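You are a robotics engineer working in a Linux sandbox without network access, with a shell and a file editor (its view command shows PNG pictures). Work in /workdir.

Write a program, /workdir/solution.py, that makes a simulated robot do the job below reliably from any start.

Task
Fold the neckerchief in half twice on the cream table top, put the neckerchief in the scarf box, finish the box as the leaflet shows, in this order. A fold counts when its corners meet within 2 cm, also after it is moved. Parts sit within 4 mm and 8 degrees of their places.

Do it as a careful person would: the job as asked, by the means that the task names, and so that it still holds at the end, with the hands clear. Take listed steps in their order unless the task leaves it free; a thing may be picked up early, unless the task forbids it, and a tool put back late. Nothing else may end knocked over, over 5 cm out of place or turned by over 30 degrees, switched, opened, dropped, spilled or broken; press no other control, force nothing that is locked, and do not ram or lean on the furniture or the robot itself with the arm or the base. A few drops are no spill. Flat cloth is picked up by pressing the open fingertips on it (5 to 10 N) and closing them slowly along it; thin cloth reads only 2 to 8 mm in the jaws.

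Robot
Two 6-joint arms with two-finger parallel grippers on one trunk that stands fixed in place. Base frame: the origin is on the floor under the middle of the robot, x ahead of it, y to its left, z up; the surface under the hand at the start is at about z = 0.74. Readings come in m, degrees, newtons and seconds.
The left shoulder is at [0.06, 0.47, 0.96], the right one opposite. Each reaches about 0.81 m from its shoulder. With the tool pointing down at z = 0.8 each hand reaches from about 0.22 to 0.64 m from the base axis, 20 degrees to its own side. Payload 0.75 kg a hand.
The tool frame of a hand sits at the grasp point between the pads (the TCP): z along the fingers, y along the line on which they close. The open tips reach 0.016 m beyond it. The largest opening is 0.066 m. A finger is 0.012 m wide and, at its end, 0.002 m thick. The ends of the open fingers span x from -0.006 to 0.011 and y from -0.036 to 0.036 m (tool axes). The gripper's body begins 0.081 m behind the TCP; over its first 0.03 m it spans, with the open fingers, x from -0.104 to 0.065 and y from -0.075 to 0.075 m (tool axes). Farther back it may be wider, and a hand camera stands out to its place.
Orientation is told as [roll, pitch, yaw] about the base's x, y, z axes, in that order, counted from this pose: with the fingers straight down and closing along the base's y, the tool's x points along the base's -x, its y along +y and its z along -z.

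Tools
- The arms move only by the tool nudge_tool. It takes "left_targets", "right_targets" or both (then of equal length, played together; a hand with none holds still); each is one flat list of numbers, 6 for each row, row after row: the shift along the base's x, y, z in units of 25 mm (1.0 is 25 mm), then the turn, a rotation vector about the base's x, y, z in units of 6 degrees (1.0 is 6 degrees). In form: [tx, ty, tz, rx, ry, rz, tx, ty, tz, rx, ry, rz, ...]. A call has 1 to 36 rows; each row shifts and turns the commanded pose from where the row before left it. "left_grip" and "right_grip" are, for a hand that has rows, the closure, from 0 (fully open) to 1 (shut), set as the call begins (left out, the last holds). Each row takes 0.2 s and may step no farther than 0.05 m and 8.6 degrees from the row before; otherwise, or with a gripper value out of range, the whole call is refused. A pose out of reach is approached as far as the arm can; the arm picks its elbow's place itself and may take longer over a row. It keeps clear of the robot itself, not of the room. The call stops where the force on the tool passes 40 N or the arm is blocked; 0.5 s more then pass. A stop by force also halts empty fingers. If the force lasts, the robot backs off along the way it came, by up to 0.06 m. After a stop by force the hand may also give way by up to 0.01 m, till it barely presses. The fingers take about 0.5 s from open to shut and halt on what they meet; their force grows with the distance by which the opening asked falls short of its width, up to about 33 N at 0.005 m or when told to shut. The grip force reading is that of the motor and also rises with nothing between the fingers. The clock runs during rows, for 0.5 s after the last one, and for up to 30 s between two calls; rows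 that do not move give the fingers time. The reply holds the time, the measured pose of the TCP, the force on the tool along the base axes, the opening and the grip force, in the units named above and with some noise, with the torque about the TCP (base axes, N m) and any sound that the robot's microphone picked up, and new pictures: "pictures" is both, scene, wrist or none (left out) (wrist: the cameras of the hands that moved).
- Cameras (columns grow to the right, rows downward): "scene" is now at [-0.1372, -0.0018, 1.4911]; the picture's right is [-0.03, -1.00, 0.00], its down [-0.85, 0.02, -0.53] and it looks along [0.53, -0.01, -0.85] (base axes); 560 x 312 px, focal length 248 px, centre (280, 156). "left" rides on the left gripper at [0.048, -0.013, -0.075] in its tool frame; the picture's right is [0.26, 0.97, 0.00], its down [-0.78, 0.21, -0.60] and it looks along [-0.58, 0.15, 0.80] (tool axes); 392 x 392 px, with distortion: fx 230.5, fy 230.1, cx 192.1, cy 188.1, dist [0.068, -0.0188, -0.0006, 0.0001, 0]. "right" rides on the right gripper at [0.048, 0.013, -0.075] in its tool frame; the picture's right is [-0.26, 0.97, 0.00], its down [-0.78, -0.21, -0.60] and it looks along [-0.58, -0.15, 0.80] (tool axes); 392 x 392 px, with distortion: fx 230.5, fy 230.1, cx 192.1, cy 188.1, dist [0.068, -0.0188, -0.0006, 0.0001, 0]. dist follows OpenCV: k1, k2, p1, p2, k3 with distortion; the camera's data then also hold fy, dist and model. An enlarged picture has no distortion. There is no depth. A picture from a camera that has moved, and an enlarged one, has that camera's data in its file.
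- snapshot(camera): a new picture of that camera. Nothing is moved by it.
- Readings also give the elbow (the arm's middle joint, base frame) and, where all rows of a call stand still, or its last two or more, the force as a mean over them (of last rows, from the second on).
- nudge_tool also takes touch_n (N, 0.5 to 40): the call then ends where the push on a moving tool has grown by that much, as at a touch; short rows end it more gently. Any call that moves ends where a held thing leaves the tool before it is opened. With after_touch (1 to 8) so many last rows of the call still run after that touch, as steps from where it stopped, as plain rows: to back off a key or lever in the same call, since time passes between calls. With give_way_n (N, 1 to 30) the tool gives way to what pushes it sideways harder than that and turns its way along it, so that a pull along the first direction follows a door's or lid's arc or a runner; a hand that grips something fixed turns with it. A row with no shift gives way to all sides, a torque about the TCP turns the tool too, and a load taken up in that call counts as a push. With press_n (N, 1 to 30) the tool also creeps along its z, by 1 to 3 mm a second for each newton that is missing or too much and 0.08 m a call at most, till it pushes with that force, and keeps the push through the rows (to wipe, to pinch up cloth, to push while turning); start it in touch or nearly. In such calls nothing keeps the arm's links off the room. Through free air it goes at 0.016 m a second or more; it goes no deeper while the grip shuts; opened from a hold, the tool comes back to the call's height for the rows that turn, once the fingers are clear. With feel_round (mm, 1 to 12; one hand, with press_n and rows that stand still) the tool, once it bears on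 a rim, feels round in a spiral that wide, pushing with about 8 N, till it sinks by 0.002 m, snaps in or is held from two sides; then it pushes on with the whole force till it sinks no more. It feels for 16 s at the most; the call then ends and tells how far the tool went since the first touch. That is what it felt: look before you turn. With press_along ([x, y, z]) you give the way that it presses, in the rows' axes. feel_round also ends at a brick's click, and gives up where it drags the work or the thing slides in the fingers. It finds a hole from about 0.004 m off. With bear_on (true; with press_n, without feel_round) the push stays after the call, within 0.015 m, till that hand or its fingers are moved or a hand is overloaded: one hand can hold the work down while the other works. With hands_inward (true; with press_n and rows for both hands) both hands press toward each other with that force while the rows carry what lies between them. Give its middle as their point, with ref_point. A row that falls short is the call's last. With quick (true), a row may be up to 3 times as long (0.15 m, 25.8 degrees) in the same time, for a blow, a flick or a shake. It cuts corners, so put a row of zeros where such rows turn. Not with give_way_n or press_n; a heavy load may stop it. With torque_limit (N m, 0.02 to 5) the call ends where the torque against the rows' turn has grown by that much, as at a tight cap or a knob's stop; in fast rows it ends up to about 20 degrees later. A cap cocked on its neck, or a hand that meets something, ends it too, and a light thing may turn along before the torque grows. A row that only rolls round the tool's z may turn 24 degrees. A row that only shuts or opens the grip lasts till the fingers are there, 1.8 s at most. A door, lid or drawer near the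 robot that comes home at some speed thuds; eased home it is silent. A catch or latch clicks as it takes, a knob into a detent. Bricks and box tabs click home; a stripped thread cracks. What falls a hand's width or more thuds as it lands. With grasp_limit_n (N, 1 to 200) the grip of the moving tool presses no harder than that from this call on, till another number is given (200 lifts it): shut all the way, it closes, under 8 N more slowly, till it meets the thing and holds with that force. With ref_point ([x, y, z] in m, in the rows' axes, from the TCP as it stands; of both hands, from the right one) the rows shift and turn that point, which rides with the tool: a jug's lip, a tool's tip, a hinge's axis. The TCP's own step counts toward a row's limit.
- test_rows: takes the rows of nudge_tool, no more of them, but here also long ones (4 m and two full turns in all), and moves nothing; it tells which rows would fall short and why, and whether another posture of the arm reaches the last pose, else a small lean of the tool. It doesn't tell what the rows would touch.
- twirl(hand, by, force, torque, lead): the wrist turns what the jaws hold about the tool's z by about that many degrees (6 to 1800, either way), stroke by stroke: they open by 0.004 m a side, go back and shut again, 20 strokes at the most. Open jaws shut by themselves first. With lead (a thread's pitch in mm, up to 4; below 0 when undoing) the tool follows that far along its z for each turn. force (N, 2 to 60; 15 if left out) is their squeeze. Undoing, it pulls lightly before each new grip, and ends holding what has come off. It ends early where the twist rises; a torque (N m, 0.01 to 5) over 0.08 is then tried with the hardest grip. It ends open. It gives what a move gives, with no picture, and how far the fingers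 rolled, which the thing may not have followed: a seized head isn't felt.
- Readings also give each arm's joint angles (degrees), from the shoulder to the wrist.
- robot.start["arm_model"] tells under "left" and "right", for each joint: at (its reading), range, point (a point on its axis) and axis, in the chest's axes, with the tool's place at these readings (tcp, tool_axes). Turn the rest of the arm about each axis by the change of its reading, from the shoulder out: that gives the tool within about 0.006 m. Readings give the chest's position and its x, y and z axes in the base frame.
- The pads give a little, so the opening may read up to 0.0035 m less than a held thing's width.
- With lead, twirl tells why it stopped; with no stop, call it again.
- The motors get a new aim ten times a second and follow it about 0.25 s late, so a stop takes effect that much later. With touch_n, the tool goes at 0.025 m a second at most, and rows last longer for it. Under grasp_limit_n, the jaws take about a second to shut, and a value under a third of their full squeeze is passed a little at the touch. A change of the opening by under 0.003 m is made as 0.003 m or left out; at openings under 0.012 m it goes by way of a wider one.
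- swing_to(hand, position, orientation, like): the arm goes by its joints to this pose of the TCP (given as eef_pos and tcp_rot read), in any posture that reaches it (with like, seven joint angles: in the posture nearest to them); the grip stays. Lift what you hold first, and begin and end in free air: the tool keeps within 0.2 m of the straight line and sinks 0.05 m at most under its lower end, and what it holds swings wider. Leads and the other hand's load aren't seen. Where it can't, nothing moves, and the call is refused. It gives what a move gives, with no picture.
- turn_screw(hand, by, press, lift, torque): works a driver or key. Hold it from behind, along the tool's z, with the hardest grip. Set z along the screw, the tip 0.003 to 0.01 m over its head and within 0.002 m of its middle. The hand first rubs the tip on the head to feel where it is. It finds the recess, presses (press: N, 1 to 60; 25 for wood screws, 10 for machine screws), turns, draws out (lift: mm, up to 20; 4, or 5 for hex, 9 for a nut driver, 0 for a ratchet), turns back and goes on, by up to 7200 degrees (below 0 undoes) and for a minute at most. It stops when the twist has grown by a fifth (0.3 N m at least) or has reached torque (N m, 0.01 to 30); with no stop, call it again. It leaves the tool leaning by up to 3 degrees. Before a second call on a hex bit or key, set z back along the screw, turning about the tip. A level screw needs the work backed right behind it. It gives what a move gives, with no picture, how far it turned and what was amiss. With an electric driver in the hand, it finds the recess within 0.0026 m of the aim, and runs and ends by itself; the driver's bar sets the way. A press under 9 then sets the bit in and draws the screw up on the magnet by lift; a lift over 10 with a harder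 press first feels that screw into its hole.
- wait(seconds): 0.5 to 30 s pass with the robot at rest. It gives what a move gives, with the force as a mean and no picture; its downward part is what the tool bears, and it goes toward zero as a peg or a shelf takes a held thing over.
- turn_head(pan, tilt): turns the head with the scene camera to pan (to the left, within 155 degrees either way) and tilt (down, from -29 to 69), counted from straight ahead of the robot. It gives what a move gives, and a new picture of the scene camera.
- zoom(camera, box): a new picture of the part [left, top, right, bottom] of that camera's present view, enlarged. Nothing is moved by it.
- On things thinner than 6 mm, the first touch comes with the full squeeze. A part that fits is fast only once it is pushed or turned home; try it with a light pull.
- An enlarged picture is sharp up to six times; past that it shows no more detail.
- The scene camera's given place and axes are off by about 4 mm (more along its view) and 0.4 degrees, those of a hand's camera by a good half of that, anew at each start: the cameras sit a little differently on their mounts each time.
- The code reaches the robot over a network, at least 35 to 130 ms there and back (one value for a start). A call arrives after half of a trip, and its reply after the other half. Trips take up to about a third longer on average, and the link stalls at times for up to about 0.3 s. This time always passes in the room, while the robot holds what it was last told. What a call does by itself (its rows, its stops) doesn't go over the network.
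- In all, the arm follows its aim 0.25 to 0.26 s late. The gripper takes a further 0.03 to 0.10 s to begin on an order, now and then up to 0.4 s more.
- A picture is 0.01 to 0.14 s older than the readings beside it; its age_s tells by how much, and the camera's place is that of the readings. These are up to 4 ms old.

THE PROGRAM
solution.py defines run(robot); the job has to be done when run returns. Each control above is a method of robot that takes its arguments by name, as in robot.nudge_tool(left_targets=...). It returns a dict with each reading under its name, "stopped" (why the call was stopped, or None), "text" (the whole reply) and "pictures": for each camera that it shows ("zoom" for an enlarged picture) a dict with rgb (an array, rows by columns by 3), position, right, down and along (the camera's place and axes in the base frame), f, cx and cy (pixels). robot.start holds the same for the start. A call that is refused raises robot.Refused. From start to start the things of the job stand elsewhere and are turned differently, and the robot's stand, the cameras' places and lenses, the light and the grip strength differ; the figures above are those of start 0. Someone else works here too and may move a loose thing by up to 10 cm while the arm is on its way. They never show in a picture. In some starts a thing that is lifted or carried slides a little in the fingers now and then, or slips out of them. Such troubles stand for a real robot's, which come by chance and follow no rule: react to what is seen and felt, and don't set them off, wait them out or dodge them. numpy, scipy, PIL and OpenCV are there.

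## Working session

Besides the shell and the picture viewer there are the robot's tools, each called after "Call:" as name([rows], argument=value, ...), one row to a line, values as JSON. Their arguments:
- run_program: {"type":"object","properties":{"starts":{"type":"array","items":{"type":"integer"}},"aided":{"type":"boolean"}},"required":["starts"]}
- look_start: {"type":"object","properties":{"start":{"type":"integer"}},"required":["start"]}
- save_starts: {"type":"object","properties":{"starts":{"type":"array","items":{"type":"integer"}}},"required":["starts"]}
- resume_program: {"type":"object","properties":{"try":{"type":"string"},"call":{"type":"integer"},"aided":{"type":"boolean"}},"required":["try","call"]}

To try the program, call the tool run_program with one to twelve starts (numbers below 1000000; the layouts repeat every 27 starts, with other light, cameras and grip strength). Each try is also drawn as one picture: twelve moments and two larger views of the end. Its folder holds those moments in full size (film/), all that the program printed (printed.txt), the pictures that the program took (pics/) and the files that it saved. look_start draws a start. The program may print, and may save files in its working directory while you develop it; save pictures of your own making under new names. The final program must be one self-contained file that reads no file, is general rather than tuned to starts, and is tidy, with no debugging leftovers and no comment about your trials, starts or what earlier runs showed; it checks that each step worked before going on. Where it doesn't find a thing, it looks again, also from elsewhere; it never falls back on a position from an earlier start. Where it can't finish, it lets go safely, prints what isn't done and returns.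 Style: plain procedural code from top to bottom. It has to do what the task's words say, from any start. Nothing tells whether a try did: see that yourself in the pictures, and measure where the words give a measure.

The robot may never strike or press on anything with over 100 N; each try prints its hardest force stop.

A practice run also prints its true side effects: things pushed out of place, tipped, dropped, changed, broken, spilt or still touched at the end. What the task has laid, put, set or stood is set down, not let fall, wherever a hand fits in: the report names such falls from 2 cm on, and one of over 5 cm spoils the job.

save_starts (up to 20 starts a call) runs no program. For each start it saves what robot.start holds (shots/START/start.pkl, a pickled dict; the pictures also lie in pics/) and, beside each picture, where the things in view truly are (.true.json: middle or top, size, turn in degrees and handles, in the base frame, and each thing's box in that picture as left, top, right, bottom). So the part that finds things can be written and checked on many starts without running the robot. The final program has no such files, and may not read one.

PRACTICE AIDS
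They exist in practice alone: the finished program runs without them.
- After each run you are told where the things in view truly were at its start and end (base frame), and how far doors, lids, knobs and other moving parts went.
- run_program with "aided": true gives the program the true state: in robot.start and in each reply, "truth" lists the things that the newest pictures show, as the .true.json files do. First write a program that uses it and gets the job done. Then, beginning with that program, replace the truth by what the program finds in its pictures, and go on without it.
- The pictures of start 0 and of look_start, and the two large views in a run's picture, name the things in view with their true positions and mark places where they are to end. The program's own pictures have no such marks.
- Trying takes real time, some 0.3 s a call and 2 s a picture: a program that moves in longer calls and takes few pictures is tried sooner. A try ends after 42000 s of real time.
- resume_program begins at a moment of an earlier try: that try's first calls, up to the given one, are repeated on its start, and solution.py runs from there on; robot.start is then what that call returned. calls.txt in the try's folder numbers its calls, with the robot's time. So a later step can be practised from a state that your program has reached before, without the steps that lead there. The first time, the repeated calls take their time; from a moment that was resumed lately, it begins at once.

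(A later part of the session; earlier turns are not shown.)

Call:
run_program(starts=[143,144,145,146,147,148,149,150,151,152,153,154], aided=true)

```text
start 143: the program ran to its end; ended at 1423 s after 738 calls; force stops 0; side effects: none; picture: runs/129_start143/film.png
truly, at the start (base frame, m): neckerchief middle [0.487, -0.034, 0.759], its own corners [[0.471, 0.055, 0.741], [0.434, -0.062, 0.741], [0.464, -0.208, 0.741], [0.537, 0.018, 0.741]], 23% lying open; cream table top top [0.56, 0.0, 0.74], turned -90.0 degrees; scarf box top [0.359, -0.385, 0.744], turned -90.0 degrees; scarf box lid middle [0.419, 0.438, 0.766], turned -28.0 degrees; scent bottle middle [0.529, 0.194, 0.756], turned -71.0 degrees; cedar block middle [0.693, 0.355, 0.755], turned -64.0 degrees; ring case middle [0.338, 0.018, 0.755], turned 37.0 degrees; guest soap middle [0.572, -0.153, 0.754], turned 88.0 degrees; lip balm middle [0.665, -0.444, 0.754], turned -176.0 degrees; scarf box middle [0.39, -0.385, 0.76], turned -90.0 degrees
truly, at the end (base frame, m): neckerchief middle [0.434, 0.005, 0.743], its own corners [[0.636, 0.194, 0.741], [0.268, 0.165, 0.741], [0.239, -0.149, 0.741], [0.608, -0.192, 0.741]], 92% lying open; cream table top top [0.56, 0.0, 0.74], turned -90.0 degrees; scarf box top [0.359, -0.385, 0.744], turned -90.0 degrees; scarf box lid middle [0.419, 0.438, 0.766], turned -28.0 degrees; scent bottle middle [0.582, 0.338, 0.756], turned 1.0 degrees; cedar block middle [0.693, 0.355, 0.755], turned -64.0 degrees; ring case middle [0.284, -0.582, 0.755], turned -45.0 degrees; guest soap middle [0.585, -0.561, 0.754], turned 90.0 degrees; lip balm middle [0.665, -0.444, 0.754], turned -176.0 degrees; scarf box middle [0.39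, -0.385, 0.76], turned -90.0 degrees
A step was cut short: the neckerchief is not folded and in the box
Not done: folding the neckerchief and putting it in the box; putting the gifts in their pockets; putting the lid on.

start 144: the program ran to its end; ended at 900 s after 501 calls; force stops 0; side effects: none; picture: runs/129_start144/film.png
truly, at the start (base frame, m): neckerchief middle [0.41, -0.052, 0.761], its own corners [[0.377, 0.064, 0.744], [0.362, -0.053, 0.741], [0.407, -0.228, 0.741], [0.482, 0.009, 0.741]], 21% lying open; cream table top top [0.56, 0.0, 0.74], turned -90.0 degrees; scarf box top [0.36, -0.385, 0.744], turned -90.0 degrees; scarf box lid middle [0.426, 0.376, 0.766], turned -91.0 degrees; scent bottle middle [0.396, 0.182, 0.756], turned -121.0 degrees; cedar block middle [0.531, 0.144, 0.755], turned 158.0 degrees; ring case middle [0.719, 0.305, 0.755], turned -101.0 degrees; guest soap middle [0.625, -0.306, 0.754], turned -35.0 degrees; lip balm middle [0.663, -0.075, 0.754], turned 88.0 degrees; scarf box middle [0.39, -0.385, 0.76], turned -90.0 degrees; leaflet middle [0.813, -0.319, 0.873], turned -91.0 degrees
truly, at the end (base frame, m): neckerchief middle [0.361, -0.378, 0.747], its own corners [[0.446, -0.281, 0.749], [0.457, -0.286, 0.745], [0.443, -0.272, 0.747], [0.446, -0.275, 0.747]], 26% lying open; cream table top top [0.56, 0.0, 0.74], turned -90.0 degrees; scarf box top [0.359, -0.385, 0.744], turned -90.0 degrees; scarf box lid middle [0.426, 0.376, 0.766], turned -91.0 degrees; scent bottle middle [0.438, 0.581, 0.756], turned -90.0 degrees; cedar block middle [0.559, 0.582, 0.755], turned -180.0 degrees; ring case middle [0.719, 0.305, 0.755], turned -101.0 degrees; guest soap middle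 [0.579, -0.562, 0.754], turned -90.0 degrees; lip balm middle [0.501, -0.582, 0.754], turned 44.0 degrees; scarf box middle [0.39, -0.385, 0.76], turned -90.0 degrees

start 145: the program ran to its end; ended at 1426 s after 780 calls; force stops 0; side effects: none; picture: runs/129_start145/film.png
truly, at the start (base frame, m): neckerchief middle [0.465, -0.005, 0.759], its own corners [[0.455, 0.096, 0.743], [0.433, -0.023, 0.741], [0.43, -0.161, 0.741], [0.523, 0.036, 0.741]], 20% lying open; cream table top top [0.56, 0.0, 0.74], turned -90.0 degrees; scarf box top [0.359, -0.385, 0.744], turned -90.0 degrees; scarf box lid middle [0.391, 0.389, 0.766], turned -164.0 degrees; scent bottle middle [0.715, 0.411, 0.756], turned -50.0 degrees; cedar block middle [0.685, 0.248, 0.755], turned -23.0 degrees; ring case middle [0.621, 0.147, 0.755], turned -89.0 degrees; guest soap middle [0.379, -0.186, 0.754], turned 82.0 degrees; lip balm middle [0.536, -0.215, 0.754], turned -15.0 degrees; scarf box middle [0.39, -0.385, 0.76], turned -90.0 degrees
truly, at the end (base frame, m): neckerchief middle [0.395, -0.036, 0.744], its own corners [[0.528, -0.033, 0.741], [0.223, -0.181, 0.758], [0.239, 0.144, 0.741], [0.597, 0.133, 0.741]], 73% lying open; cream table top top [0.56, 0.0, 0.74], turned -90.0 degrees; scarf box top [0.359, -0.385, 0.744], turned -90.0 degrees; scarf box lid middle [0.391, 0.389, 0.766], turned -164.0 degrees; scent bottle middle [0.715, 0.411, 0.756], turned -50.0 degrees; cedar block middle [0.586, 0.503, 0.755], turned -1.0 degrees; ring case middle [0.586, 0.422, 0.755], turned -91.0 degrees; guest soap middle [0.419, -0.582, 0.754], turned 0.0 degrees; lip balm middle [0.577, -0.562, 0.754], turned 0.0 degrees; scarf box middle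 [0.39, -0.385, 0.76], turned -90.0 degrees
A step was cut short: the neckerchief is not folded and in the box
Not done: folding the neckerchief and putting it in the box; putting the gifts in their pockets; putting the lid on.

start 146: the program ran to its end; ended at 1409 s after 766 calls; force stops 0; side effects: none; picture: runs/129_start146/film.png
truly, at the start (base frame, m): neckerchief middle [0.412, 0.025, 0.759], its own corners [[0.374, 0.126, 0.741], [0.35, 0.002, 0.741], [0.414, -0.165, 0.741], [0.485, 0.098, 0.741]], 26% lying open; cream table top top [0.56, 0.05, 0.74], turned -90.0 degrees; scarf box top [0.36, -0.335, 0.744], turned -90.0 degrees; scarf box lid middle [0.396, 0.453, 0.766], turned -86.0 degrees; scent bottle middle [0.715, 0.382, 0.756], turned 58.0 degrees; cedar block middle [0.429, 0.279, 0.755], turned -78.0 degrees; ring case middle [0.605, 0.258, 0.755], turned 100.0 degrees; guest soap middle [0.628, -0.355, 0.754], turned 44.0 degrees; lip balm middle [0.583, -0.207, 0.754], turned 65.0 degrees; scarf box middle [0.39, -0.335, 0.76], turned -90.0 degrees
truly, at the end (base frame, m): neckerchief middle [0.425, 0.028, 0.744], its own corners [[0.23, -0.162, 0.741], [0.609, -0.135, 0.741], [0.567, 0.232, 0.741], [0.265, 0.181, 0.741]], 88% lying open; cream table top top [0.56, 0.05, 0.74], turned -90.0 degrees; scarf box top [0.359, -0.335, 0.744], turned -90.0 degrees; scarf box lid middle [0.396, 0.453, 0.766], turned -86.0 degrees; scent bottle middle [0.715, 0.382, 0.756], turned 58.0 degrees; cedar block middle [0.355, 0.651, 0.755], turned -44.0 degrees; ring case middle [0.618, 0.45, 0.755], turned 90.0 degrees; guest soap middle [0.5, -0.531, 0.754], turned 1.0 degrees; lip balm middle [0.578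, -0.511, 0.754], turned 0.0 degrees
A step was cut short: the neckerchief is not folded and in the box
Not done: folding the neckerchief and putting it in the box; putting the gifts in their pockets; putting the lid on.

start 147: the program ran to its end; ended at 588 s after 356 calls; force stops 0; side effects: none; picture: runs/129_start147/film.png
truly, at the start (base frame, m): neckerchief middle [0.494, -0.068, 0.762], its own corners [[0.47, 0.03, 0.742], [0.432, -0.086, 0.741], [0.422, -0.221, 0.741], [0.537, -0.039, 0.741]], 23% lying open; cream table top top [0.61, -0.05, 0.74], turned -90.0 degrees; scarf box top [0.409, -0.435, 0.744], turned -90.0 degrees; scarf box lid middle [0.461, 0.411, 0.766], turned -162.0 degrees; scent bottle middle [0.549, 0.053, 0.756], turned -162.0 degrees; cedar block middle [0.516, 0.11, 0.755], turned -18.0 degrees; ring case middle [0.425, 0.102, 0.755], turned -90.0 degrees; guest soap middle [0.678, -0.178, 0.754], turned 171.0 degrees; lip balm middle [0.64, -0.537, 0.754], turned -77.0 degrees; scarf box middle [0.44, -0.435, 0.76], turned -90.0 degrees
truly, at the end (base frame, m): neckerchief middle [0.408, -0.424, 0.746], its own corners [[0.493, -0.322, 0.747], [0.488, -0.318, 0.746], [0.484, -0.317, 0.746], [0.493, -0.324, 0.745]], 26% lying open; cream table top top [0.61, -0.05, 0.74], turned -90.0 degrees; scarf box top [0.409, -0.435, 0.744], turned -90.0 degrees; scarf box lid middle [0.461, 0.411, 0.766], turned -162.0 degrees; scent bottle middle [0.62, 0.533, 0.756], turned -90.0 degrees; cedar block middle [0.28, 0.367, 0.755], turned -45.0 degrees; ring case middle [0.282, 0.307, 0.755], turned -45.0 degrees; guest soap middle [0.559, -0.631, 0.754], turned 135.0 degrees; lip balm middle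 [0.64, -0.537, 0.754], turned -77.0 degrees; scarf box middle [0.44, -0.435, 0.76], turned -90.0 degrees

start 148: the program ran to its end; ended at 1390 s after 757 calls; force stops 0; side effects: none; picture: runs/129_start148/film.png
truly, at the start (base frame, m): neckerchief middle [0.429, -0.045, 0.761], its own corners [[0.396, 0.051, 0.743], [0.371, -0.072, 0.741], [0.394, -0.217, 0.741], [0.496, 0.019, 0.741]], 25% lying open; cream table top top [0.56, 0.0, 0.74], turned -90.0 degrees; scarf box top [0.36, -0.385, 0.744], turned -90.0 degrees; scarf box lid middle [0.471, 0.403, 0.766], turned -98.0 degrees; scent bottle middle [0.361, 0.185, 0.756], turned 154.0 degrees; cedar block middle [0.394, 0.126, 0.755], turned -3.0 degrees; ring case middle [0.579, 0.2, 0.755], turned -97.0 degrees; guest soap middle [0.64, -0.4, 0.754], turned 27.0 degrees; lip balm middle [0.649, -0.265, 0.754], turned 75.0 degrees; scarf box middle [0.39, -0.385, 0.76], turned -90.0 degrees; leaflet middle [0.801, -0.397, 0.873], turned -90.0 degrees
truly, at the end (base frame, m): neckerchief middle [0.464, -0.005, 0.743], its own corners [[0.548, 0.199, 0.742], [0.292, 0.159, 0.75], [0.299, -0.214, 0.741], [0.549, -0.17, 0.752]], 80% lying open; cream table top top [0.56, 0.0, 0.74], turned -90.0 degrees; scarf box top [0.36, -0.385, 0.744], turned -90.0 degrees; scarf box lid middle [0.471, 0.403, 0.766], turned -98.0 degrees; scent bottle middle [0.283, 0.602, 0.756], turned -134.0 degrees; cedar block middle [0.442, 0.6, 0.755], turned 0.0 degrees; ring case middle [0.58, 0.581, 0.755], turned -90.0 degrees; guest soap middle [0.602, -0.481, 0.754], turned 0.0 degrees; lip balm middle [0.584, -0.56, 0.754], turned 90.0 degrees; scarf box middle [0.39, -0.385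, 0.76], turned -90.0 degrees
A step was cut short: the neckerchief is not folded and in the box
Not done: folding the neckerchief and putting it in the box; putting the gifts in their pockets; putting the lid on.

start 149: the program ran to its end; ended at 929 s after 506 calls; force stops 0; side effects: none; picture: runs/129_start149/film.png
truly, at the start (base frame, m): neckerchief middle [0.395, -0.085, 0.758], its own corners [[0.372, 0.005, 0.743], [0.338, -0.106, 0.741], [0.372, -0.265, 0.741], [0.462, -0.054, 0.741]], 25% lying open; cream table top top [0.56, -0.05, 0.74], turned -90.0 degrees; scarf box top [0.359, -0.435, 0.744], turned -90.0 degrees; scarf box lid middle [0.38, 0.372, 0.766], turned -89.0 degrees; scent bottle middle [0.592, 0.208, 0.756], turned 27.0 degrees; cedar block middle [0.526, 0.183, 0.755], turned 175.0 degrees; ring case middle [0.586, 0.044, 0.755], turned -75.0 degrees; guest soap middle [0.608, -0.286, 0.754], turned -113.0 degrees; lip balm middle [0.609, -0.157, 0.754], turned -136.0 degrees; scarf box middle [0.39, -0.435, 0.76], turned -90.0 degrees
truly, at the end (base frame, m): neckerchief middle [0.367, -0.433, 0.746], its own corners [[0.465, -0.338, 0.746], [0.457, -0.337, 0.751], [0.453, -0.341, 0.751], [0.469, -0.343, 0.745]], 27% lying open; cream table top top [0.56, -0.05, 0.74], turned -90.0 degrees; scarf box top [0.359, -0.435, 0.744], turned -90.0 degrees; scarf box lid middle [0.38, 0.372, 0.766], turned -89.0 degrees; scent bottle middle [0.597, 0.49, 0.756], turned 90.0 degrees; cedar block middle [0.601, 0.41, 0.755], turned -180.0 degrees; ring case middle [0.601, 0.33, 0.755], turned 0.0 degrees; guest soap middle [0.678, -0.32, 0.754], turned -116.0 degrees; lip balm middle [0.558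, -0.632, 0.754], turned 179.0 degrees; scarf box middle [0.39, -0.435, 0.76], turned -90.0 degrees

start 150: the program ran to its end; ended at 664 s after 361 calls; force stops 0; side effects: none; picture: runs/129_start150/film.png
truly, at the start (base frame, m): neckerchief middle [0.437, 0.029, 0.759], its own corners [[0.438, 0.132, 0.741], [0.373, 0.028, 0.741], [0.452, -0.103, 0.741], [0.558, 0.083, 0.743]], 27% lying open; cream table top top [0.56, 0.05, 0.74], turned -90.0 degrees; scarf box top [0.359, -0.335, 0.744], turned -90.0 degrees; scarf box lid middle [0.415, 0.435, 0.766], turned -88.0 degrees; scent bottle middle [0.398, 0.218, 0.756], turned -70.0 degrees; cedar block middle [0.664, 0.464, 0.755], turned 72.0 degrees; ring case middle [0.766, 0.46, 0.755], turned 128.0 degrees; guest soap middle [0.523, -0.16, 0.754], turned 43.0 degrees; lip balm middle [0.639, 0.057, 0.754], turned 124.0 degrees; scarf box middle [0.39, -0.335, 0.76], turned -90.0 degrees
truly, at the end (base frame, m): neckerchief middle [0.365, -0.334, 0.746], its own corners [[0.459, -0.242, 0.75], [0.459, -0.238, 0.747], [0.459, -0.242, 0.745], [0.453, -0.245, 0.75]], 26% lying open; cream table top top [0.56, 0.05, 0.74], turned -90.0 degrees; scarf box top [0.359, -0.335, 0.744], turned -90.0 degrees; scarf box lid middle [0.415, 0.435, 0.766], turned -88.0 degrees; scent bottle middle [0.267, 0.635, 0.756], turned 45.0 degrees; cedar block middle [0.664, 0.464, 0.755], turned 72.0 degrees; ring case middle [0.766, 0.46, 0.755], turned 128.0 degrees; guest soap middle [0.576, -0.512, 0.754], turned -1.0 degrees; lip balm middle [0.568, 0.63, 0.754], turned 135.0 degrees

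start 151: the program ran to its end; ended at 1475 s after 866 calls; force stops 0; side effects: none; picture: runs/129_start151/film.png
truly, at the start (base frame, m): neckerchief middle [0.459, -0.146, 0.761], its own corners [[0.467, -0.043, 0.741], [0.398, -0.156, 0.741], [0.441, -0.291, 0.741], [0.523, -0.128, 0.741]], 20% lying open; cream table top top [0.56, -0.1, 0.74], turned -90.0 degrees; scarf box top [0.36, -0.485, 0.744], turned -90.0 degrees; scarf box lid middle [0.391, 0.362, 0.766], turned 165.0 degrees; scent bottle middle [0.708, 0.312, 0.756], turned -151.0 degrees; cedar block middle [0.251, -0.01, 0.755], turned -157.0 degrees; ring case middle [0.58, 0.081, 0.755], turned -26.0 degrees; guest soap middle [0.641, -0.211, 0.754], turned -127.0 degrees; lip balm middle [0.614, -0.41, 0.754], turned 102.0 degrees; scarf box middle [0.39, -0.485, 0.76], turned -90.0 degrees
truly, at the end (base frame, m): neckerchief middle [0.368, -0.062, 0.744], its own corners [[0.463, 0.037, 0.741], [0.447, 0.006, 0.741], [0.454, 0.022, 0.75], [0.457, 0.031, 0.742]], 26% lying open; cream table top top [0.56, -0.1, 0.74], turned -90.0 degrees; scarf box top [0.36, -0.485, 0.744], turned -90.0 degrees; scarf box lid middle [0.391, 0.362, 0.766], turned 165.0 degrees; scent bottle middle [0.708, 0.312, 0.756], turned -151.0 degrees; cedar block middle [0.259, -0.681, 0.755], turned 135.0 degrees; ring case middle [0.583, 0.319, 0.755], turned 1.0 degrees; guest soap middle [0.459, -0.679, 0.754], turned 135.0 degrees; lip balm middle [0.541, -0.68, 0.754], turned 45.0 degrees; scarf box middle [0.39, -0.485, 0.76], turned -90.0 degrees
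A step was cut short: the neckerchief is not folded and in the box
Not done: folding the neckerchief and putting it in the box; putting the gifts in their pockets; putting the lid on.

start 152: the program ran to its end; ended at 1330 s after 731 calls; force stops 0; side effects: none; picture: runs/129_start152/film.png
truly, at the start (base frame, m): neckerchief middle [0.455, -0.048, 0.758], its own corners [[0.472, 0.043, 0.741], [0.397, -0.052, 0.74], [0.423, -0.197, 0.741], [0.548, -0.056, 0.742]], 22% lying open; cream table top top [0.56, 0.0, 0.74], turned -90.0 degrees; scarf box top [0.359, -0.385, 0.744], turned -90.0 degrees; scarf box lid middle [0.42, 0.402, 0.766], turned -88.0 degrees; scent bottle middle [0.715, 0.207, 0.756], turned -152.0 degrees; cedar block middle [0.448, 0.129, 0.755], turned 66.0 degrees; ring case middle [0.729, 0.354, 0.755], turned -174.0 degrees; guest soap middle [0.642, -0.225, 0.754], turned 51.0 degrees; lip balm middle [0.605, -0.322, 0.754], turned 2.0 degrees; scarf box middle [0.39, -0.385, 0.76], turned -90.0 degrees
truly, at the end (base frame, m): neckerchief middle [0.365, -0.376, 0.747], its own corners [[0.452, -0.273, 0.751], [0.448, -0.28, 0.751], [0.457, -0.28, 0.745], [0.452, -0.274, 0.748]], 25% lying open; cream table top top [0.56, 0.0, 0.74], turned -90.0 degrees; scarf box top [0.359, -0.385, 0.744], turned -90.0 degrees; scarf box lid middle [0.42, 0.402, 0.766], turned -88.0 degrees; scent bottle middle [0.418, 0.599, 0.756], turned -140.0 degrees; cedar block middle [0.497, 0.601, 0.755], turned 91.0 degrees; ring case middle [0.729, 0.354, 0.755], turned -174.0 degrees; guest soap middle [0.582, -0.562, 0.754], turned 0.0 degrees; lip balm middle [0.604, -0.482, 0.754], turned 0.0 degrees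; scarf box middle [0.39, -0.385, 0.76], turned -90.0 degrees

start 153: the program ran to its end; ended at 1541 s after 779 calls; force stops 0; side effects: none; picture: runs/129_start153/film.png
truly, at the start (base frame, m): neckerchief middle [0.471, -0.042, 0.758], its own corners [[0.478, 0.056, 0.741], [0.405, -0.046, 0.741], [0.439, -0.206, 0.741], [0.542, -0.008, 0.741]], 24% lying open; scarf box top [0.359, -0.385, 0.744], turned -90.0 degrees; scarf box lid middle [0.431, 0.394, 0.766], turned -2.0 degrees; scent bottle middle [0.578, 0.115, 0.756], turned -119.0 degrees; cedar block middle [0.606, 0.22, 0.755], turned 110.0 degrees; ring case middle [0.509, 0.141, 0.755], turned 101.0 degrees; guest soap middle [0.638, -0.108, 0.754], turned 163.0 degrees; lip balm middle [0.578, -0.399, 0.754], turned 159.0 degrees; scarf box middle [0.39, -0.385, 0.76], turned -90.0 degrees
truly, at the end (base frame, m): neckerchief middle [0.37, -0.009, 0.743], its own corners [[0.471, 0.074, 0.741], [0.456, 0.078, 0.75], [0.461, 0.086, 0.75], [0.473, 0.081, 0.743]], 27% lying open; cream table top top [0.56, 0.0, 0.74], turned -90.0 degrees; scarf box top [0.359, -0.385, 0.744], turned -90.0 degrees; scarf box lid middle [0.431, 0.394, 0.766], turned -2.0 degrees; scent bottle middle [0.624, 0.323, 0.756], turned -91.0 degrees; cedar block middle [0.624, 0.484, 0.755], turned -180.0 degrees; ring case middle [0.622, 0.401, 0.755], turned 179.0 degrees; guest soap middle [0.501, -0.579, 0.754], turned 146.0 degrees; lip balm middle [0.58, -0.56, 0.754], turned -180.0 degrees; scarf box middle [0.39, -0.385, 0.76], turned -90.0 degrees
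A step was cut short: the neckerchief is not folded and in the box
Not done: folding the neckerchief and putting it in the box; putting the gifts in their pockets; putting the lid on.

start 154: the program ran to its end; ended at 637 s after 365 calls; force stops 0; side effects: none; picture: runs/129_start154/film.png
truly, at the start (base frame, m): neckerchief middle [0.389, -0.093, 0.758], its own corners [[0.377, -0.002, 0.741], [0.346, -0.112, 0.741], [0.334, -0.251, 0.741], [0.467, -0.023, 0.741]], 25% lying open; cream table top top [0.56, -0.05, 0.74], turned -90.0 degrees; scarf box top [0.359, -0.435, 0.744], turned -90.0 degrees; scarf box lid middle [0.416, 0.382, 0.766], turned -80.0 degrees; scent bottle middle [0.715, 0.47, 0.756], turned -85.0 degrees; cedar block middle [0.382, 0.162, 0.755], turned -165.0 degrees; ring case middle [0.647, 0.144, 0.755], turned 137.0 degrees; guest soap middle [0.582, -0.187, 0.754], turned -100.0 degrees; lip balm middle [0.594, -0.357, 0.754], turned -74.0 degrees; scarf box middle [0.39, -0.435, 0.76], turned -90.0 degrees
truly, at the end (base frame, m): neckerchief middle [0.361, -0.428, 0.746], its own corners [[0.445, -0.322, 0.748], [0.448, -0.329, 0.749], [0.449, -0.33, 0.745], [0.438, -0.332, 0.751]], 26% lying open; cream table top top [0.56, -0.05, 0.74], turned -90.0 degrees; scarf box top [0.359, -0.435, 0.744], turned -90.0 degrees; scarf box lid middle [0.416, 0.382, 0.766], turned -80.0 degrees; scent bottle middle [0.715, 0.47, 0.756], turned -85.0 degrees; cedar block middle [0.304, 0.548, 0.755], turned -90.0 degrees; ring case middle [0.624, 0.469, 0.755], turned -180.0 degrees; guest soap middle [0.559, -0.633, 0.754], turned -91.0 degrees; lip balm middle [0.48, -0.632, 0.754], turned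 -90.0 degrees; scarf box middle [0.39, -0.435, 0.76], turned -90.0 degrees
```

```bash
cd /workdir; python3 tmp/seq.py 129 | cut -c1-520; python3 tmp/bx.py 129 | cut -c1-200; for d in runs/129_start*; do grep -h "TIPTRUE\| EAR \|CAUGHT\|BENT\|TROUBLE" $d/log.txt | sed "s/^/${d##*start} /" | cut -c1-110; done
```

```text
143 @204 fetch:x Hx.b232:x Hx.b126:31/z1,1 E^:32/z1,1 E+.b:49/z1,1 unfold_tips:49/z1,1 unfold_tips:49/z1,1 F1:12,18[5 0 6][-2 -3 3 N6] Hl^247:30/z1,2 E+.b:48/z8,2 F1:15,24[6 1 16][6 -3 5 N9] H+.b124:48/z13,1 F1:10,21[4 -5 12 N7] H+.b123:41/z1,1
144 @226 H+.b131:48/z8,1 F1:7,18[8 1 14][4 -1 6] F2:153 Hr^137:x E+.b:49/z3,1 F1:11,14[9 -2 13][3 0 4] F2:19L2 @853 BOX
145 @216 H+.b206:49/z8,1 F1:9,21[13 3 16] H156:x H+.b166:48/z3,3 F1:13,15[7 4 12][11 -1 17] F2:35 H+.b127:49/z1,1 unfold_tips:49/z1,1 unfold_tips:49/z1,1 F1:9,16[7 -4 14][7 1 7] F2:27 Hx.b164:x
146 @215 H+.b128:48/z1,1 F1:12,18[10 5 13 S] Hx.b361:40/z1,1 Hx.b124:48/z1,1 E^:x Ex.b:46/z3,1 F1:22,41[8 3 7][-3 -3 6 N7] H128:x Hx.b180:x Ex.b:39/z1,1
147 @232 H+.b130:48/z1,1 F1:6,15[6 1 15][4 -4 8] F2:18L2 @540 BOX
148 @270 Hx.b323:47/z1,1 E^:x E+.b:49/z1,8 F1:18,41[12 6 13 S] H+.b125:49/z1,1 F1:13,17[12 -1 13 N11] Hx.b123:32/z1,1 E^:37/z1,1 Hl^143:x Er^:28/z3,13 El^:x
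149 @256 H+.b141:49/z2,1 F1:16,18[12 5 19 S] Hx.b130:46/z1,1 E^:30/z2,2 E:x E+.b:49/z4,1 F1:10,13[9 0 9][4 -3 4] F2:18L7 @882 BOX
150 @181 Hx.b164:34/z5,1 H+.b129:49/z3,1 F1:14,15[10 -2 15][7 -1 2] F2:9L1 @619 BOX
151 @233 H+.b136:49/z1,9 F1:11,14[5 -5 5][-2 3 -2] F2:197 H+.b295:47/z10,1 E+.b:44/z10,1 E^:39/z1,8 E:42/z1,4 E+.b:45/z9,1 unfold_tips:45/z9,1 unfold_tips:45/z9,1 E^:x E+.b:49/z12,3 F1:10,22[5 1 12][0 -2 0] F2:34L2 @1315 BOX:xL3 @1356 BOX:xL3 @1399 BOX:xL2 @1442 BOX:x
152 @219 H+.b379:48/z3,4 F1:6,17[9 1 6][2 -3 3] F2:19L6 @750 BOX fetch:x Hr^139:x E+.b:49/z11,1 F1:11,21[10 -1 15][5 4 4] F2:14L4 @1164 BOX:xL4 @1205 BOX:xL4 @1245 BOX:xL4 @1285 BOX
153 @275 H+.b224:48/z1,2 F1:11,16[12 -1 18 S] H+.b130:42/z1,1 E:43/z1,1 E:43/z1,1 E+.b:49/z3,1 F1:14,17[10 -2 19][8 -2 14 N6] H+.b515:49/z5,1 F1:11,19[13 -1 14][5 -2 6] F2:19
154 @236 H+.b131:45/z1,4 E+.b:48/z2,1 F1:18,22[-1 -3 12][9 5 6] F2:15L2 @588 BOX
129_144 D-10,2 B-2,2 C2,-2 A-16,4 =19 | 19 T[-4  9 -2 -3] L[2]
     BOX D-8,2 B-2,2 C2,-2 A-12,12 =19 I[2 8]
129_145 D-10,-26^7 B3,-7^8 C-3,7 A-8,6 =34 | 34
129_145 D-10,-4^5 B-2,-8 C2,8 A-18,14 =27 | 27 T[10  8  4 -1]
129_147 D-8,8 B-2,2 C2,-2 A-16,-2 =17 | 18 T[ -2   6  -2 -13] L[2]
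     BOX D-4,7 B0,2 C0,-2 A-6,7 =11 I[-2 -3]
129_149 D-5,-15^7 B-1,-3 C1,3 A-9,2 =19 | 18 T[ 7  3 -2  5] L[7]
     BOX D-4,-8^6 B0,-4^6 C0,4 A-5,8 =17 I[5 7]
129_150 D-4,-7 B-2,1 C2,-1 A-4,-3 =9 | 9 T[ 3  1 -1 -1] L[1]
     BOX D-5,-6^5 B-2,0^5 C2,0 A-2,0 =9 I[3 4]
129_151 D-14,-4^9 B-4,-3 C4,3 A-30,-10 =35 | 34 T[-4 13 13  7] L[2]
129_152 D-8,2^10 B-2,-4^6 C2,4 A-18,4 =19 | 19 T[-1  5 -2 -5] L[6]
129_152 D-11,0 B1,2 C-1,-2 A-13,0 =14 | 14 T[ 0 11  1 -9] L[4]
     BOX D-6,-4^6 B0,0^6 C0,0 A-6,5 =10 I[3 9]
129_153 D-6,-10^8 B2,-6^8 C-2,6 A-8,4 =18 | 18 T[ 9  6 -3  0]
129_154 D-6,-8^6 B5,0 C-5,0 A-6,-4 =14 | 15 T[ 2  6  0 -3] L[2]
     BOX D-7,-8^6 B4,-2 C-4,2 A-4,3 =12 I[4 4]
143 711 #369 EAR right 3.2500000000000013
143 711 #370 TIPTRUE before 3 [2. 3.] z1 0.96 
143 715 #374 TIPTRUE after 3 [1. 3.] z1 0.96 ear False tucked False
143 726 #381 EAR right 3.2500000000000013
143 726 #382 TIPTRUE before 3 [2. 3.] z1 0.96 
143 730 #386 TIPTRUE after 3 [2. 3.] z1 0.96 ear True tucked False
145 1070 #567 EAR right 5.750000000000002
145 1070 #568 TIPTRUE before 2 [0. 7.] z1 0.97 
145 1081 #578 CAUGHT 0.0 [ 0.941 -0.065  3.397]
145 1081 #579 TIPTRUE shut 2 [0. 7.] z1 0.97 
145 1086 #583 TIPTRUE after 2 [0. 7.] z1 0.97 ear True tucked False
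145 1099 #589 EAR right 5.250000000000001
145 1099 #590 TIPTRUE before 2 [0. 7.] z1 0.97 
145 1109 #600 CAUGHT 0.0 [-1.319 -0.2    0.467]
145 1109 #601 TIPTRUE shut 2 [0. 7.] z1 0.97 
145 1114 #605 TIPTRUE after 2 [0. 7.] z1 0.97 ear True tucked False
151 1024 #570 EAR left 4.5
151 1024 #571 TIPTRUE before 2 [8. 3.] z1 0.91 
151 1028 #575 TIPTRUE after 2 [8. 3.] z1 0.91 ear True tucked False
151 1039 #583 EAR left 4.75
151 1039 #584 TIPTRUE before 2 [8. 3.] z1 0.91 
151 1043 #588 TIPTRUE after 2 [8. 3.] z1 0.91 ear True tucked False
```

```bash
cd /workdir; python3 tmp/f22.py 129 | cut -c1-220; for d in runs/129_start*; do echo ${d##*start} $(grep -h " OFF \|STEP second" $d/log.txt | awk '{ if ($3=="OFF") printf "%.1f ", $4; else printf "| %s ", $2}'); done
```

```text
129_147#237   F1   6,  0| 14, -4 dot 16,  0 pr  2,-4 R28  L23  (23,23) len 181 | CB   4, -5 AD  -7,-10 | D  -6,  6 =17
129_152#566   F1  10,  4| 14, -8 dot 20,  0 pr  1,-2 R22  L27  (25,20) len 170 | CB  -1, -3 AD  -2,  0 | D -12, -1 =14
129_144#410   F1  11, -1| 13, -2 dot 15,  3 pr  2,-2 R27  L30  (27,19) len 175 | CB   5, -2 AD  -6,  1 | D  -7,  1 =18
129_150#277   F1  14, -1| 14, -3 dot 18, -4 pr  0, 0 R26  L28  (28,22) len 179 | CB   3, -2 AD   2,  4 | D  -4, -7 =9
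129_154#275   F1  14, 10|  5, 21 dot 22,  0 pr  1,-2 R23  L26  (26,19) len 175 | CB -10,  0 AD   1,  5 | D -12, -9 =16
129_151#694   F1   7,  0| 18, -6 dot 19,  2 pr  1,-3 R21  L122 (22,19) len 177 | CB   7,  6 AD -15, -6 | D -10, -1 =35
129_149#415   F1  10, -1| 13, -1 dot 20,  1 pr  0,-4 R38  L23  (23,32) len 177 | CB   1,  7 AD  -4, 17 | D  -5,-12 =21
129_152#340   F1   5,  2| 15, -5 dot 19, -2 pr  2,-4 R25  L34  (28,22) len 173 | CB   4,  7 AD -10,  3 | D  -6,  5 =20
129_144#221   F1   7, -1| 15, -2 dot 14,  4 pr  3,-3 R27  L32  (30,19) len 174 | CB -33, 13 AD -10,  1 | D -52,139 =153
129_151#248   F1   5,  9| 11,  1 dot 21, -1 pr  0,-3 R21  L30  (30,19) len 175 | CB -92, 13 AD  11,  7 | D -82,171 =192
129_153#706   F1  11,  0| 15, -1 dot 23, -1 pr  1,-2 R25  L90  (30,22) len 168 | CB  -4, 13 AD  -3, 14 | D  -8, -4 =18
129_145#453   F1  14, -2| 11, -4 dot 23, -2 pr  0,-1 R50  L37  (35,28) len 170 | CB  -6, 14 AD   2, 32 | D -12,-19 =34
129_145#636   F1   8,  3| 16, -2 dot 20, -2 pr  0,-1 R26  L23  (22,26) len 171 | CB   5, 17 AD  -8, 17 | D  -8,  5 =27
143
144 | #221 -5.8 -0.5 | #410 -1.1
145 | #453 1.4 | #636 0.8
146
147 | #237 -2.8 -0.9
148
149 | #415 0.7
150 | #277 1.4
151 | #248 1.5 | #694 -0.1
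152 | #340 -1.9 | #566 0.2
153 | #706 3.2 -3.6 0.5
154 | #275 0.2
```

```bash
cd /workdir; for s in 151 152 144 147 149 150 154; do grep -h "scoop\|slid\|raised\|IN BOX\|draw \|BOXED MEET" runs/129_start$s/log.txt | sed "s/^/$s /" | cut -c1-130; done; awk '$1>795 && $1<830' runs/129_start152/log.txt | grep -v quick | cut -c1-160 | head; for r in 127; do for d in runs/${r}_start*; do grep -h "scoop\|slid\|raised" $d/log.txt | sed "s/^/${d##*start} /" | cut -c1-130; done; done
```

```text
151 1326 #765 scoop [ 0.301 -0.14 ] 74.45000315968713 84.45000315968713 45 [ 0.899 -0.825 -1.419]
151 1330 #766 slid [ 1.581 -2.137 -1.495]
151 1335 #767 scooped 0.0092
151 1367 #794 scoop [ 0.288 -0.143] 74.19781039555222 84.19781039555222 45 [-3.249  0.246 -1.27 ]
151 1371 #795 slid [ 0.524 -3.707  0.427]
151 1377 #796 scooped 0.0112
151 1410 #823 scoop [ 0.317 -0.145] 73.9697047674592 73.9697047674592 45 [ 1.726 -0.524 -1.006]
151 1414 #824 slid [-0.837 -2.129  1.335]
151 1420 #825 scooped 0.0112
151 1453 #852 scoop [ 0.299 -0.141] 73.70809518678782 83.70809518678782 45 [ 1.35   0.524 -1.069]
151 1457 #853 slid [ 0.933 -2.95  -0.955]
151 1462 #854 scooped 0.0111
152 762 #408 scoop [ 0.294 -0.105] 74.22167255440763 84.22167255440763 35 [-2.578  0.185 -0.138]
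152 766 #409 slid [-1.868 -7.749  1.798]
152 773 #410 scooped 0.005
152 774 #411 raised 0.0043
152 774 #411 draw 26 50.3858131904552
152 784 #414 IN BOX [ 8.885 -0.277] 8 0.23602892833662065 [ 4.732 -6.339] 5.053988105126592
152 793 #423 IN BOX [8.117 4.444] 9 0.25675213675213676 [ 8.92  -2.901] 2.973491331686432
152 1175 #633 scoop [ 0.298 -0.087] 80.72939367168024 80.72939367168024 45 [ 0.058 -0.187 -0.214]
152 1179 #634 slid [-0.07  -1.395  2.826]
152 1184 #635 scooped 0.0105
152 1216 #660 scoop [ 0.323 -0.087] 77.16541285060084 87.16541285060084 45 [1.885 0.244 0.007]
152 1220 #661 slid [-1.338 -3.528 -0.066]
152 1224 #662 scooped 0.0106
152 1255 #687 scoop [ 0.305 -0.081] 77.00319227969564 87.00319227969564 45 [-1.243  0.29  -0.216]
152 1260 #688 slid [ 1.485 -1.472 -0.103]
152 1264 #689 scooped 0.0078
152 1296 #714 scoop [ 0.289 -0.073] 74.47786805883788 84.47786805883788 45 [1.411 0.954 0.183]
152 1300 #715 slid [ 0.247 -1.017  3.073]
152 1305 #716 scooped 0.0036
152 1306 #717 raised 0.0029
152 1306 #717 draw 28 50.67406738090266
152 1318 #721 IN BOX [2.523 8.809] 6 0.22735042735042735 [-3.439 -3.991] 3.3218736757033014
152 1326 #730 IN BOX [2.908 9.468] 9 0.2518080210387903 [-2.435 -3.41 ] 2.575035782321123
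152 1326 #731 BOXED MEET [(3, 3, 0), (8, 1, 0)] max 11
144 864 #484 scoop [ 0.308 -0.089] 64.6238644178159 84.6238644178159 45 [-0.514  0.459 -1.068]
144 869 #485 slid [ 0.699 -0.865  2.803]
144 874 #486 scooped 0.0041
144 875 #487 raised 0.0038
144 875 #487 draw 27 49.14012394039918
144 887 #491 IN BOX [1.482 4.934] 6 0.23666009204470742 [ 2.327 -5.524] 2.0360926755385833
144 896 #500 IN BOX [2.178 7.637] 9 0.26090729783037475 [ 3.95  -3.692] 1.3830693276790953
144 896 #501 BOXED MEET [(4, 3, 2), (6, 3, 0)] max 20
147 552 #337 scoop [ 0.319 -0.129] 59.621108017178244 79.62110801717824 45 [-0.602  2.003 -1.552]
147 556 #338 slid [ 0.16  -0.934 -1.503]
147 561 #339 scooped 0.0036
147 562 #340 raised 0.0036
147 562 #340 draw 28 52.71830803273429
147 574 #344 IN BOX [ 1.064 -5.426] 8 0.236370808678501 [ -0.661 -11.078] 8.296472024423991
147 584 #355 IN BOX [-2.062 -3.302] 9 0.24888888888888888 [ 4.772 -7.758] 5.30135558723623
147 584 #356 BOXED MEET [(3, 3, 0), (4, 2, 1)] max 11
149 894 #490 scoop [ 0.302 -0.137] 76.49176431014963 76.49176431014963 45 [ 3.022  0.389 -0.4  ]
149 898 #491 slid [ 1.415 -4.584 -0.024]
149 904 #492 scooped 0.0042
149 905 #493 raised 0.0038
149 905 #493 draw 27 49.90885512203919
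149 915 #496 IN BOX [5.542 5.887] 8 0.2365285996055227 [1.474 1.585] -0.39338615475034544
149 924 #505 IN BOX [5.305 6.926] 9 0.2570414201183432 [1.89 2.47] -0.25343064771598733
149 924 #506 BOXED MEET [(6, 2, 1), (6, 3, 0)] max 17
150 630 #344 scoop [ 0.308 -0.025] 65.92993887600184 85.92993887600184 45 [ 2.847  0.019 -0.093]
150 634 #345 slid [ 1.096 -2.562  0.13 ]
150 639 #346 scooped 0.0038
150 640 #347 raised 0.0035
150 640 #347 draw 27 50.26110297183021
150 651 #351 IN BOX [2.389 1.259] 6 0.21767258382642998 [-1.789  1.246] 0.8565606015903313
150 661 #360 IN BOX [2.831 3.528] 9 0.25109796186719263 [-0.334  2.861] 0.12322124466905393
150 661 #361 BOXED MEET [(4, 2, 1), (5, 1, 0)] max 10
154 600 #346 scoop [ 0.299 -0.128] 62.48197403975021 82.48197403975021 45 [-0.967  1.498 -0.281]
154 604 #347 slid [ 1.299 -2.867  0.253]
154 610 #348 scooped 0.0046
154 611 #349 raised 0.0041
154 611 #349 draw 27 49.346027164891794
154 623 #353 IN BOX [3.248 1.657] 8 0.23926364234056544 [ 3.144 -7.782] 4.085522917552709
154 632 #364 IN BOX [4.128 3.73 ] 9 0.25207100591715975 [ 4.01  -3.563] 5.616612769601829
154 632 #365 BOXED MEET [(4, 2, 1), (8, 1, 0)] max 13
803 #428 down [array([-0.017, -0.349,  6.859])]
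806 #430 pressed [array([ 0.267, -0.795,  7.58 ])]
813 #431 pinched [('right', 0.0021)]
814 #432 lifted [0.002]
820 #433 haul [array([ 7., -1., -1.])] [0.002]
823 #434 haul [array([-7., -1., -2.])] [0.002]
131 710 #395 scoop [ 0.313 -0.081] 72.68952823169388 82.68952823169388 45 [-0.069  0.324 -1.228]
131 714 #396 slid [ 2.183 -3.291  2.451]
131 719 #397 scooped 0.0115
131 753 #424 scoop [ 0.3   -0.075] 71.51053125070611 81.51053125070611 45 [ 2.856  0.383 -0.808]
131 757 #425 slid [-2.526 -1.891  3.903]
131 762 #426 scooped 0.0035
131 763 #427 raised 0.003
132 437 #248 scoop [ 0.296 -0.139] 66.35497897265613 86.35497897265613 45 [-1.235 -0.741 -0.755]
132 441 #249 slid [ 0.996 -4.024  1.082]
132 449 #250 scooped 0.0047
132 450 #251 raised 0.0043
135 1388 #816 scoop [ 0.299 -0.099] 77.48742404646241 87.48742404646241 40 [1.322 1.214 1.205]
135 1392 #817 slid [ 0.412 -3.098  1.397]
135 1398 #818 scooped 0.0031
135 1399 #819 raised 0.0031
136 1708 #1031 scoop [ 0.295 -0.087] 75.92672621489784 85.92672621489784 45 [-0.011  1.478  0.042]
136 1712 #1032 slid [-0.104 -0.412  0.153]
136 1717 #1033 scooped 0.0039
136 1719 #1034 raised 0.0035
137 1704 #890 scoop [0.306 0.006] 79.33006446247872 89.33006446247872 45 [1.116 0.114 0.463]
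137 1709 #891 slid [ 4.288 -3.671  0.764]
137 1714 #892 scooped 0.0044
137 1715 #893 raised 0.0031
138 2239 #1155 scoop [ 0.298 -0.083] 63.73202235263041 83.73202235263041 45 [-0.448  0.672 -1.971]
138 2244 #1156 slid [ 1.983 -2.659 -1.968]
138 2249 #1157 scooped 0.0034
138 2250 #1158 raised 0.0034
140 1278 #693 scoop [ 0.306 -0.136] 66.84279406458957 76.84279406458957 45 [ 1.849  0.192 -1.502]
140 1282 #694 slid [-2.714 -2.616  1.32 ]
140 1289 #695 scooped 0.005
140 1290 #696 raised 0.0045
141 1997 #1089 scoop [ 0.303 -0.117] 67.4348050248923 87.4348050248923 45 [ 1.537 -0.773  0.933]
141 2001 #1090 slid [ 0.646 -1.971  4.051]
141 2006 #1091 scooped 0.005
141 2007 #1092 raised 0.0043
```

```bash
cd /workdir; python3 tmp/f27.py 127 129 | sed 's/sides.*AD [0-9]*//; s/wid [0-9]* [0-9]*//' | cut -c1-130; grep -n "STATE\|BOXED" runs/129_start152/log.txt | grep MEET | head -5
```

```text
131#276   DBCA=3012 z  1  1  1  5  L21  R23  -> B-D  11,  3,  0 C-A  14,  0, -5 zD  2 zA  6  OK
132#151   DBCA=0123 z  2  1  1  3  L22  R22  -> B-D  12, -8, -4 C-A  15, -7, -6 zD  5 zA  7  OK
134#499   DBCA=0123 z  1  4  1  7  L18  R23  -> B-D  10, -2,  1 C-A  16, -7, -2 zD  2 zA  7  OK
134#674   DBCA=3012 z 22  1  1  6  L21  R23  -> B-D  27, 24,-23 C-A   9,  3, -7 zD 24 zA 11  
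134#809   DBCA=1230 z  1  1  1  1  L21  R21  -> B-D  12,  2, -4 C-A  11,  8,-12 zD  5 zA 13  
134#945   DBCA=1230 z  6  5  1  1  L21  R21  -> B-D   5,  6, -7 C-A  13,  5, -4 zD  8 zA  5  OK
134#1291  DBCA=2103 z  1  1  1  1  L21  R21  -> B-D   8, -5,-11 C-A  21, -4, -4 zD 12 zA  5  OK
135#250   DBCA=2301 z  1  1  1  2  L22  R22  -> B-D   7,  0, -2 C-A  12,  1, -2 zD  3 zA  3  OK
135#403   DBCA=1230 z  5  1  1  1  L22  R19  -> B-D  11,  7, -6 C-A  15,  3, -2 zD  7 zA  3  OK
135#603   DBCA=1230 z  5  1  1  3  L22  R22  -> B-D   6,  3,  1 C-A  12,  5, -7 zD  7 zA  8  OK
135#719   DBCA=2301 z  1  1  1  5  L22  R19  -> B-D  13, -5, -2 C-A  14, -4, -5 zD  3 zA  6  OK
136#265   DBCA=0321 z  1  1  1  3  L20  R20  -> B-D  14,  4, -1 C-A  10, -3, -5 zD  3 zA  7  OK
136#518   DBCA=1032 z  1  1  1  8  L20  R27  -> B-D   9,  9, -2 C-A   8,  1, -9 zD  3 zA 10  OK
136#774   DBCA=2103 z  7  1  1  1  L23  R23  -> B-D   8,  2, -6 C-A  13, -5, -1 zD  7 zA  4  OK
136#934   DBCA=3210 z  1  9  1  1  L23  R20  -> B-D   8,  4, -3 C-A  13,  3, -2 zD  4 zA  3  OK
137#190   DBCA=0123 z  1  1  1  5  L20  R20  -> B-D  -5,-15,  0 C-A  13, -6, -6 zD  4 zA  7  
137#405   DBCA=2103 z  1 10  1  1  L20  R23  -> B-D  -1,-22, -2 C-A  13, -4,  1 zD  3 zA  3  
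137#690   DBCA=0123 z  8  2  1  1  L20  R20  -> B-D   4,-11, -8 C-A  10, -5, -5 zD 17 zA  8  
137#779   DBCA=0123 z  4  1 12  1  L20  R20  -> B-D   4,-18, -2 C-A   9,  1, -6 zD 12 zA  7  OK
138#277   DBCA=1032 z  1  3  1  1  L19  R22  -> B-D  10,  6, -2 C-A  15,  0,  0 zD  3 zA  6  OK
138#751   DBCA=0123 z  1  1  1  1  L21  R22  -> B-D  10,  1, -1 C-A  21, -3, -1 zD  2 zA  6  OK
138#1056  DBCA=3210 z 16  1  1  5  L21  R21  -> B-D  16,  9,-13 C-A  12,  4,-10 zD 17 zA 11  OK
139#577   DBCA=1230 z  2  4  9  5  L23  R23  -> B-D  13,  5, -3 C-A  12,  0,-15 zD  4 zA 16  OK
139#744   DBCA=2301 z  1 13  1  6  L23  R23  -> B-D   3, -2,-17 C-A   9, -6, -7 zD 18 zA  8  OK
139#911   DBCA=1230 z  4  5  2  6  L23  R23  -> B-D  11,  6, -6 C-A  17,  6, -5 zD  8 zA  6  OK
139#1098  DBCA=2103 z  1  1  1  1  L23  R23  -> B-D  13, -4,  4 C-A  14,-18, -3 zD  1 zA  4  OK
140#282   DBCA=1032 z  8  6  1  9  L22  R22  -> B-D  13,  4, -8 C-A  18, -5,-14 zD  9 zA 15  
140#496   DBCA=3012 z  3  1  1  1  L22  R20  -> B-D  11,  7, -5 C-A -12, 37,  0 zD  6 zA  1  
140#596   DBCA=0123 z  7  1  1  5  L18  R20  -> B-D  10, -4, -5 C-A  18, -4, -4 zD 13 zA  6  OK
141#287   DBCA=0321 z  6  1  1  3  L20  R23  -> B-D -22,-27, -7 C-A  12, -7, -3 zD 10 zA  5  OK
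141#468   DBCA=1032 z  1  1  1  3  L20  R23  -> B-D  12,  3, -4 C-A   3, 19, -1 zD  5 zA 17  OK
141#762   DBCA=0321 z  1  1  1  1  L20  R20  -> B-D   7,-10,  1 C-A  13, -3,  2 zD  2 zA  4  OK
141#988   DBCA=0123 z  8  1  2  6  L20  R23  -> B-D  11, -1, -8 C-A  16, -3,-10 zD 12 zA 11  OK
142#293   DBCA=1230 z  1  1  1  1  L23  R23  -> B-D   9,  4, -5 C-A  15,  3, -2 zD  6 zA  3  OK
142#601   DBCA=3210 z  1  1  1  3  L23  R21  -> B-D   9,  6, -1 C-A  13,  3, -5 zD  4 zA  6  OK
142#866   DBCA=1230 z 14  4 12  1  L23  R21  -> B-D  25, 21,-20 C-A  -1, 20, -5 zD 21 zA  6  
143#294   DBCA=0123 z  4  8  1 19  L22  R22  -> B-D  -9,-19, -6 C-A  22,-18,-12 zD  7 zA 20  
143#543   DBCA=0123 z  1 14  1 11  L22  R22  -> B-D  -4,-19, -6 C-A  29,-17,-11 zD  7 zA 13  
143#902   DBCA=1230 z 10  1  8  1  L22  R19  -> B-D  27, 23,-10 C-A   0, 19, -2 zD 11 zA  3  
143#996   DBCA=2301 z  1  7  1  9  L22  R19  -> B-D  -2,-18, -6 C-A  27,-25, -7 zD  7 zA 11  
143#1088  DBCA=1230 z 11  1 10  1  L22  R22  -> B-D  18, 19, -4 C-A  -4, 18, -4 zD 11 zA  5  
143#392   DBCA=2103 z  1  1  1  1  L22  R22  -> B-D  -9,-16,  0 C-A  12, -1,  3 zD  4 zA  3  
143#562   DBCA=0123 z  2  8  1  8  L22  R19  -> B-D  -5,-21,-10 C-A  11, -7, -7 zD 11 zA  8  
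143#650   DBCA=3012 z  1  7  3 13  L22  R22  -> B-D   6,  7, -3 C-A  -2, 15,-15 zD  4 zA 16  
144#195   DBCA=0123 z  1  1  1  8  L23  R22  -> B-D   7, -1, -2 C-A  15, -2, -9 zD  3 zA 10  OK
144#384   DBCA=0321 z  1  1  1  3  L19  R22  -> B-D  11, -1,  0 C-A  13, -2, -4 zD  5 zA  5  OK
145#225   DBCA=0123 z  1  1  1  8  L32  R22  -> B-D   8, -3, -2 C-A  19, -4, -7 zD  3 zA  8  
145#427   DBCA=0123 z  3  1  1  3  L21  R22  -> B-D  14, -2, -4 C-A  11, -4, -5 zD  6 zA  6  OK
145#610   DBCA=3012 z  1  1  1  1  L22  R22  -> B-D   8,  3,  0 C-A  16, -2,  0 zD  3 zA  2  OK
146#203   DBCA=0123 z  1  1  1  1  L20  R22  -> B-D  11, -4, -4 C-A  16, -8, -1 zD  5 zA  2  
146#527   DBCA=0321 z  1 17  2  3  L20  R22  -> B-D -18,-36, -5 C-A  18,-10, -7 zD  5 zA  8  
147#209   DBCA=0123 z  1  1  1  1  L46  R22  -> B-D   6,  0, -1 C-A  14, -4, -3 zD  2 zA  4  OK
148#392   DBCA=0321 z  8 20  1  1  L21  R23  -> B-D -20,-36, -5 C-A  15, -9, -3 zD  6 zA  4  
148#492   DBCA=1032 z  1  6  6  1  L34  R23  -> B-D  12,  6, -1 C-A   1, 17,  0 zD  2 zA  7  
149#215   DBCA=0123 z  1  1  4  2  L18  R23  -> B-D   9, -8,-11 C-A  15,-10, -4 zD 12 zA  5  
149#389   DBCA=2103 z  1  1  1  4  L21  R21  -> B-D  10, -1, -3 C-A  13, -1, -1 zD  6 zA  7  OK
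150#251   DBCA=3012 z  1  1  1  3  L22  R22  -> B-D  14, -1,  0 C-A  14, -3, -3 zD  3 zA  4  OK
151#213   DBCA=1230 z  9  1  1  1  L22  R22  -> B-D   5,  9, -9 C-A  11,  1,  0 zD 10 zA  1  OK
151#659   DBCA=2301 z  3  1  1 12  L23  R22  -> B-D   7,  0, -7 C-A  18, -6,-11 zD  8 zA 14  OK
152#307   DBCA=0123 z  4  1  1  3  L22  R21  -> B-D   5,  2, -3 C-A  15, -5, -6 zD  7 zA  7  OK
152#540   DBCA=1032 z  1  1  1 11  L22  R22  -> B-D  10,  4, -1 C-A  14, -8,-13 zD  4 zA 14  OK
153#264   DBCA=0123 z  2  1  1  1  L22  R22  -> B-D  10,  1, -4 C-A  15, -2,  4 zD  5 zA  3  
153#423   DBCA=0123 z  1  4  1  3  L18  R22  -> B-D   8, -2,-15 C-A  14, -1,  3 zD 16 zA  4  
153#673   DBCA=1230 z  1  1  1  5  L22  R23  -> B-D  11,  0,  2 C-A  15, -1,-11 zD  6 zA 13  OK
154#247   DBCA=3012 z  1  1  1  2  L22  R22  -> B-D  14, 10, -5 C-A   5, 21, -3 zD  6 zA 22  OK
55:219 #134 STATE MEET [(121, 1, 0), (125, 3, 0)] max 245
191:598 #307 STATE MEET [(346, 2, 1), (386, 1, 0)] max 550
214:647 #340 STATE MEET [(6, 1, 0), (17, 3, 2)] max 397
251:738 #393 STATE MEET [(8, 1, 0), (10, 2, 1)] max 19
280:830 #443 STATE MEET [(66, 3, 1), (91, 3, 2)] max 206
```

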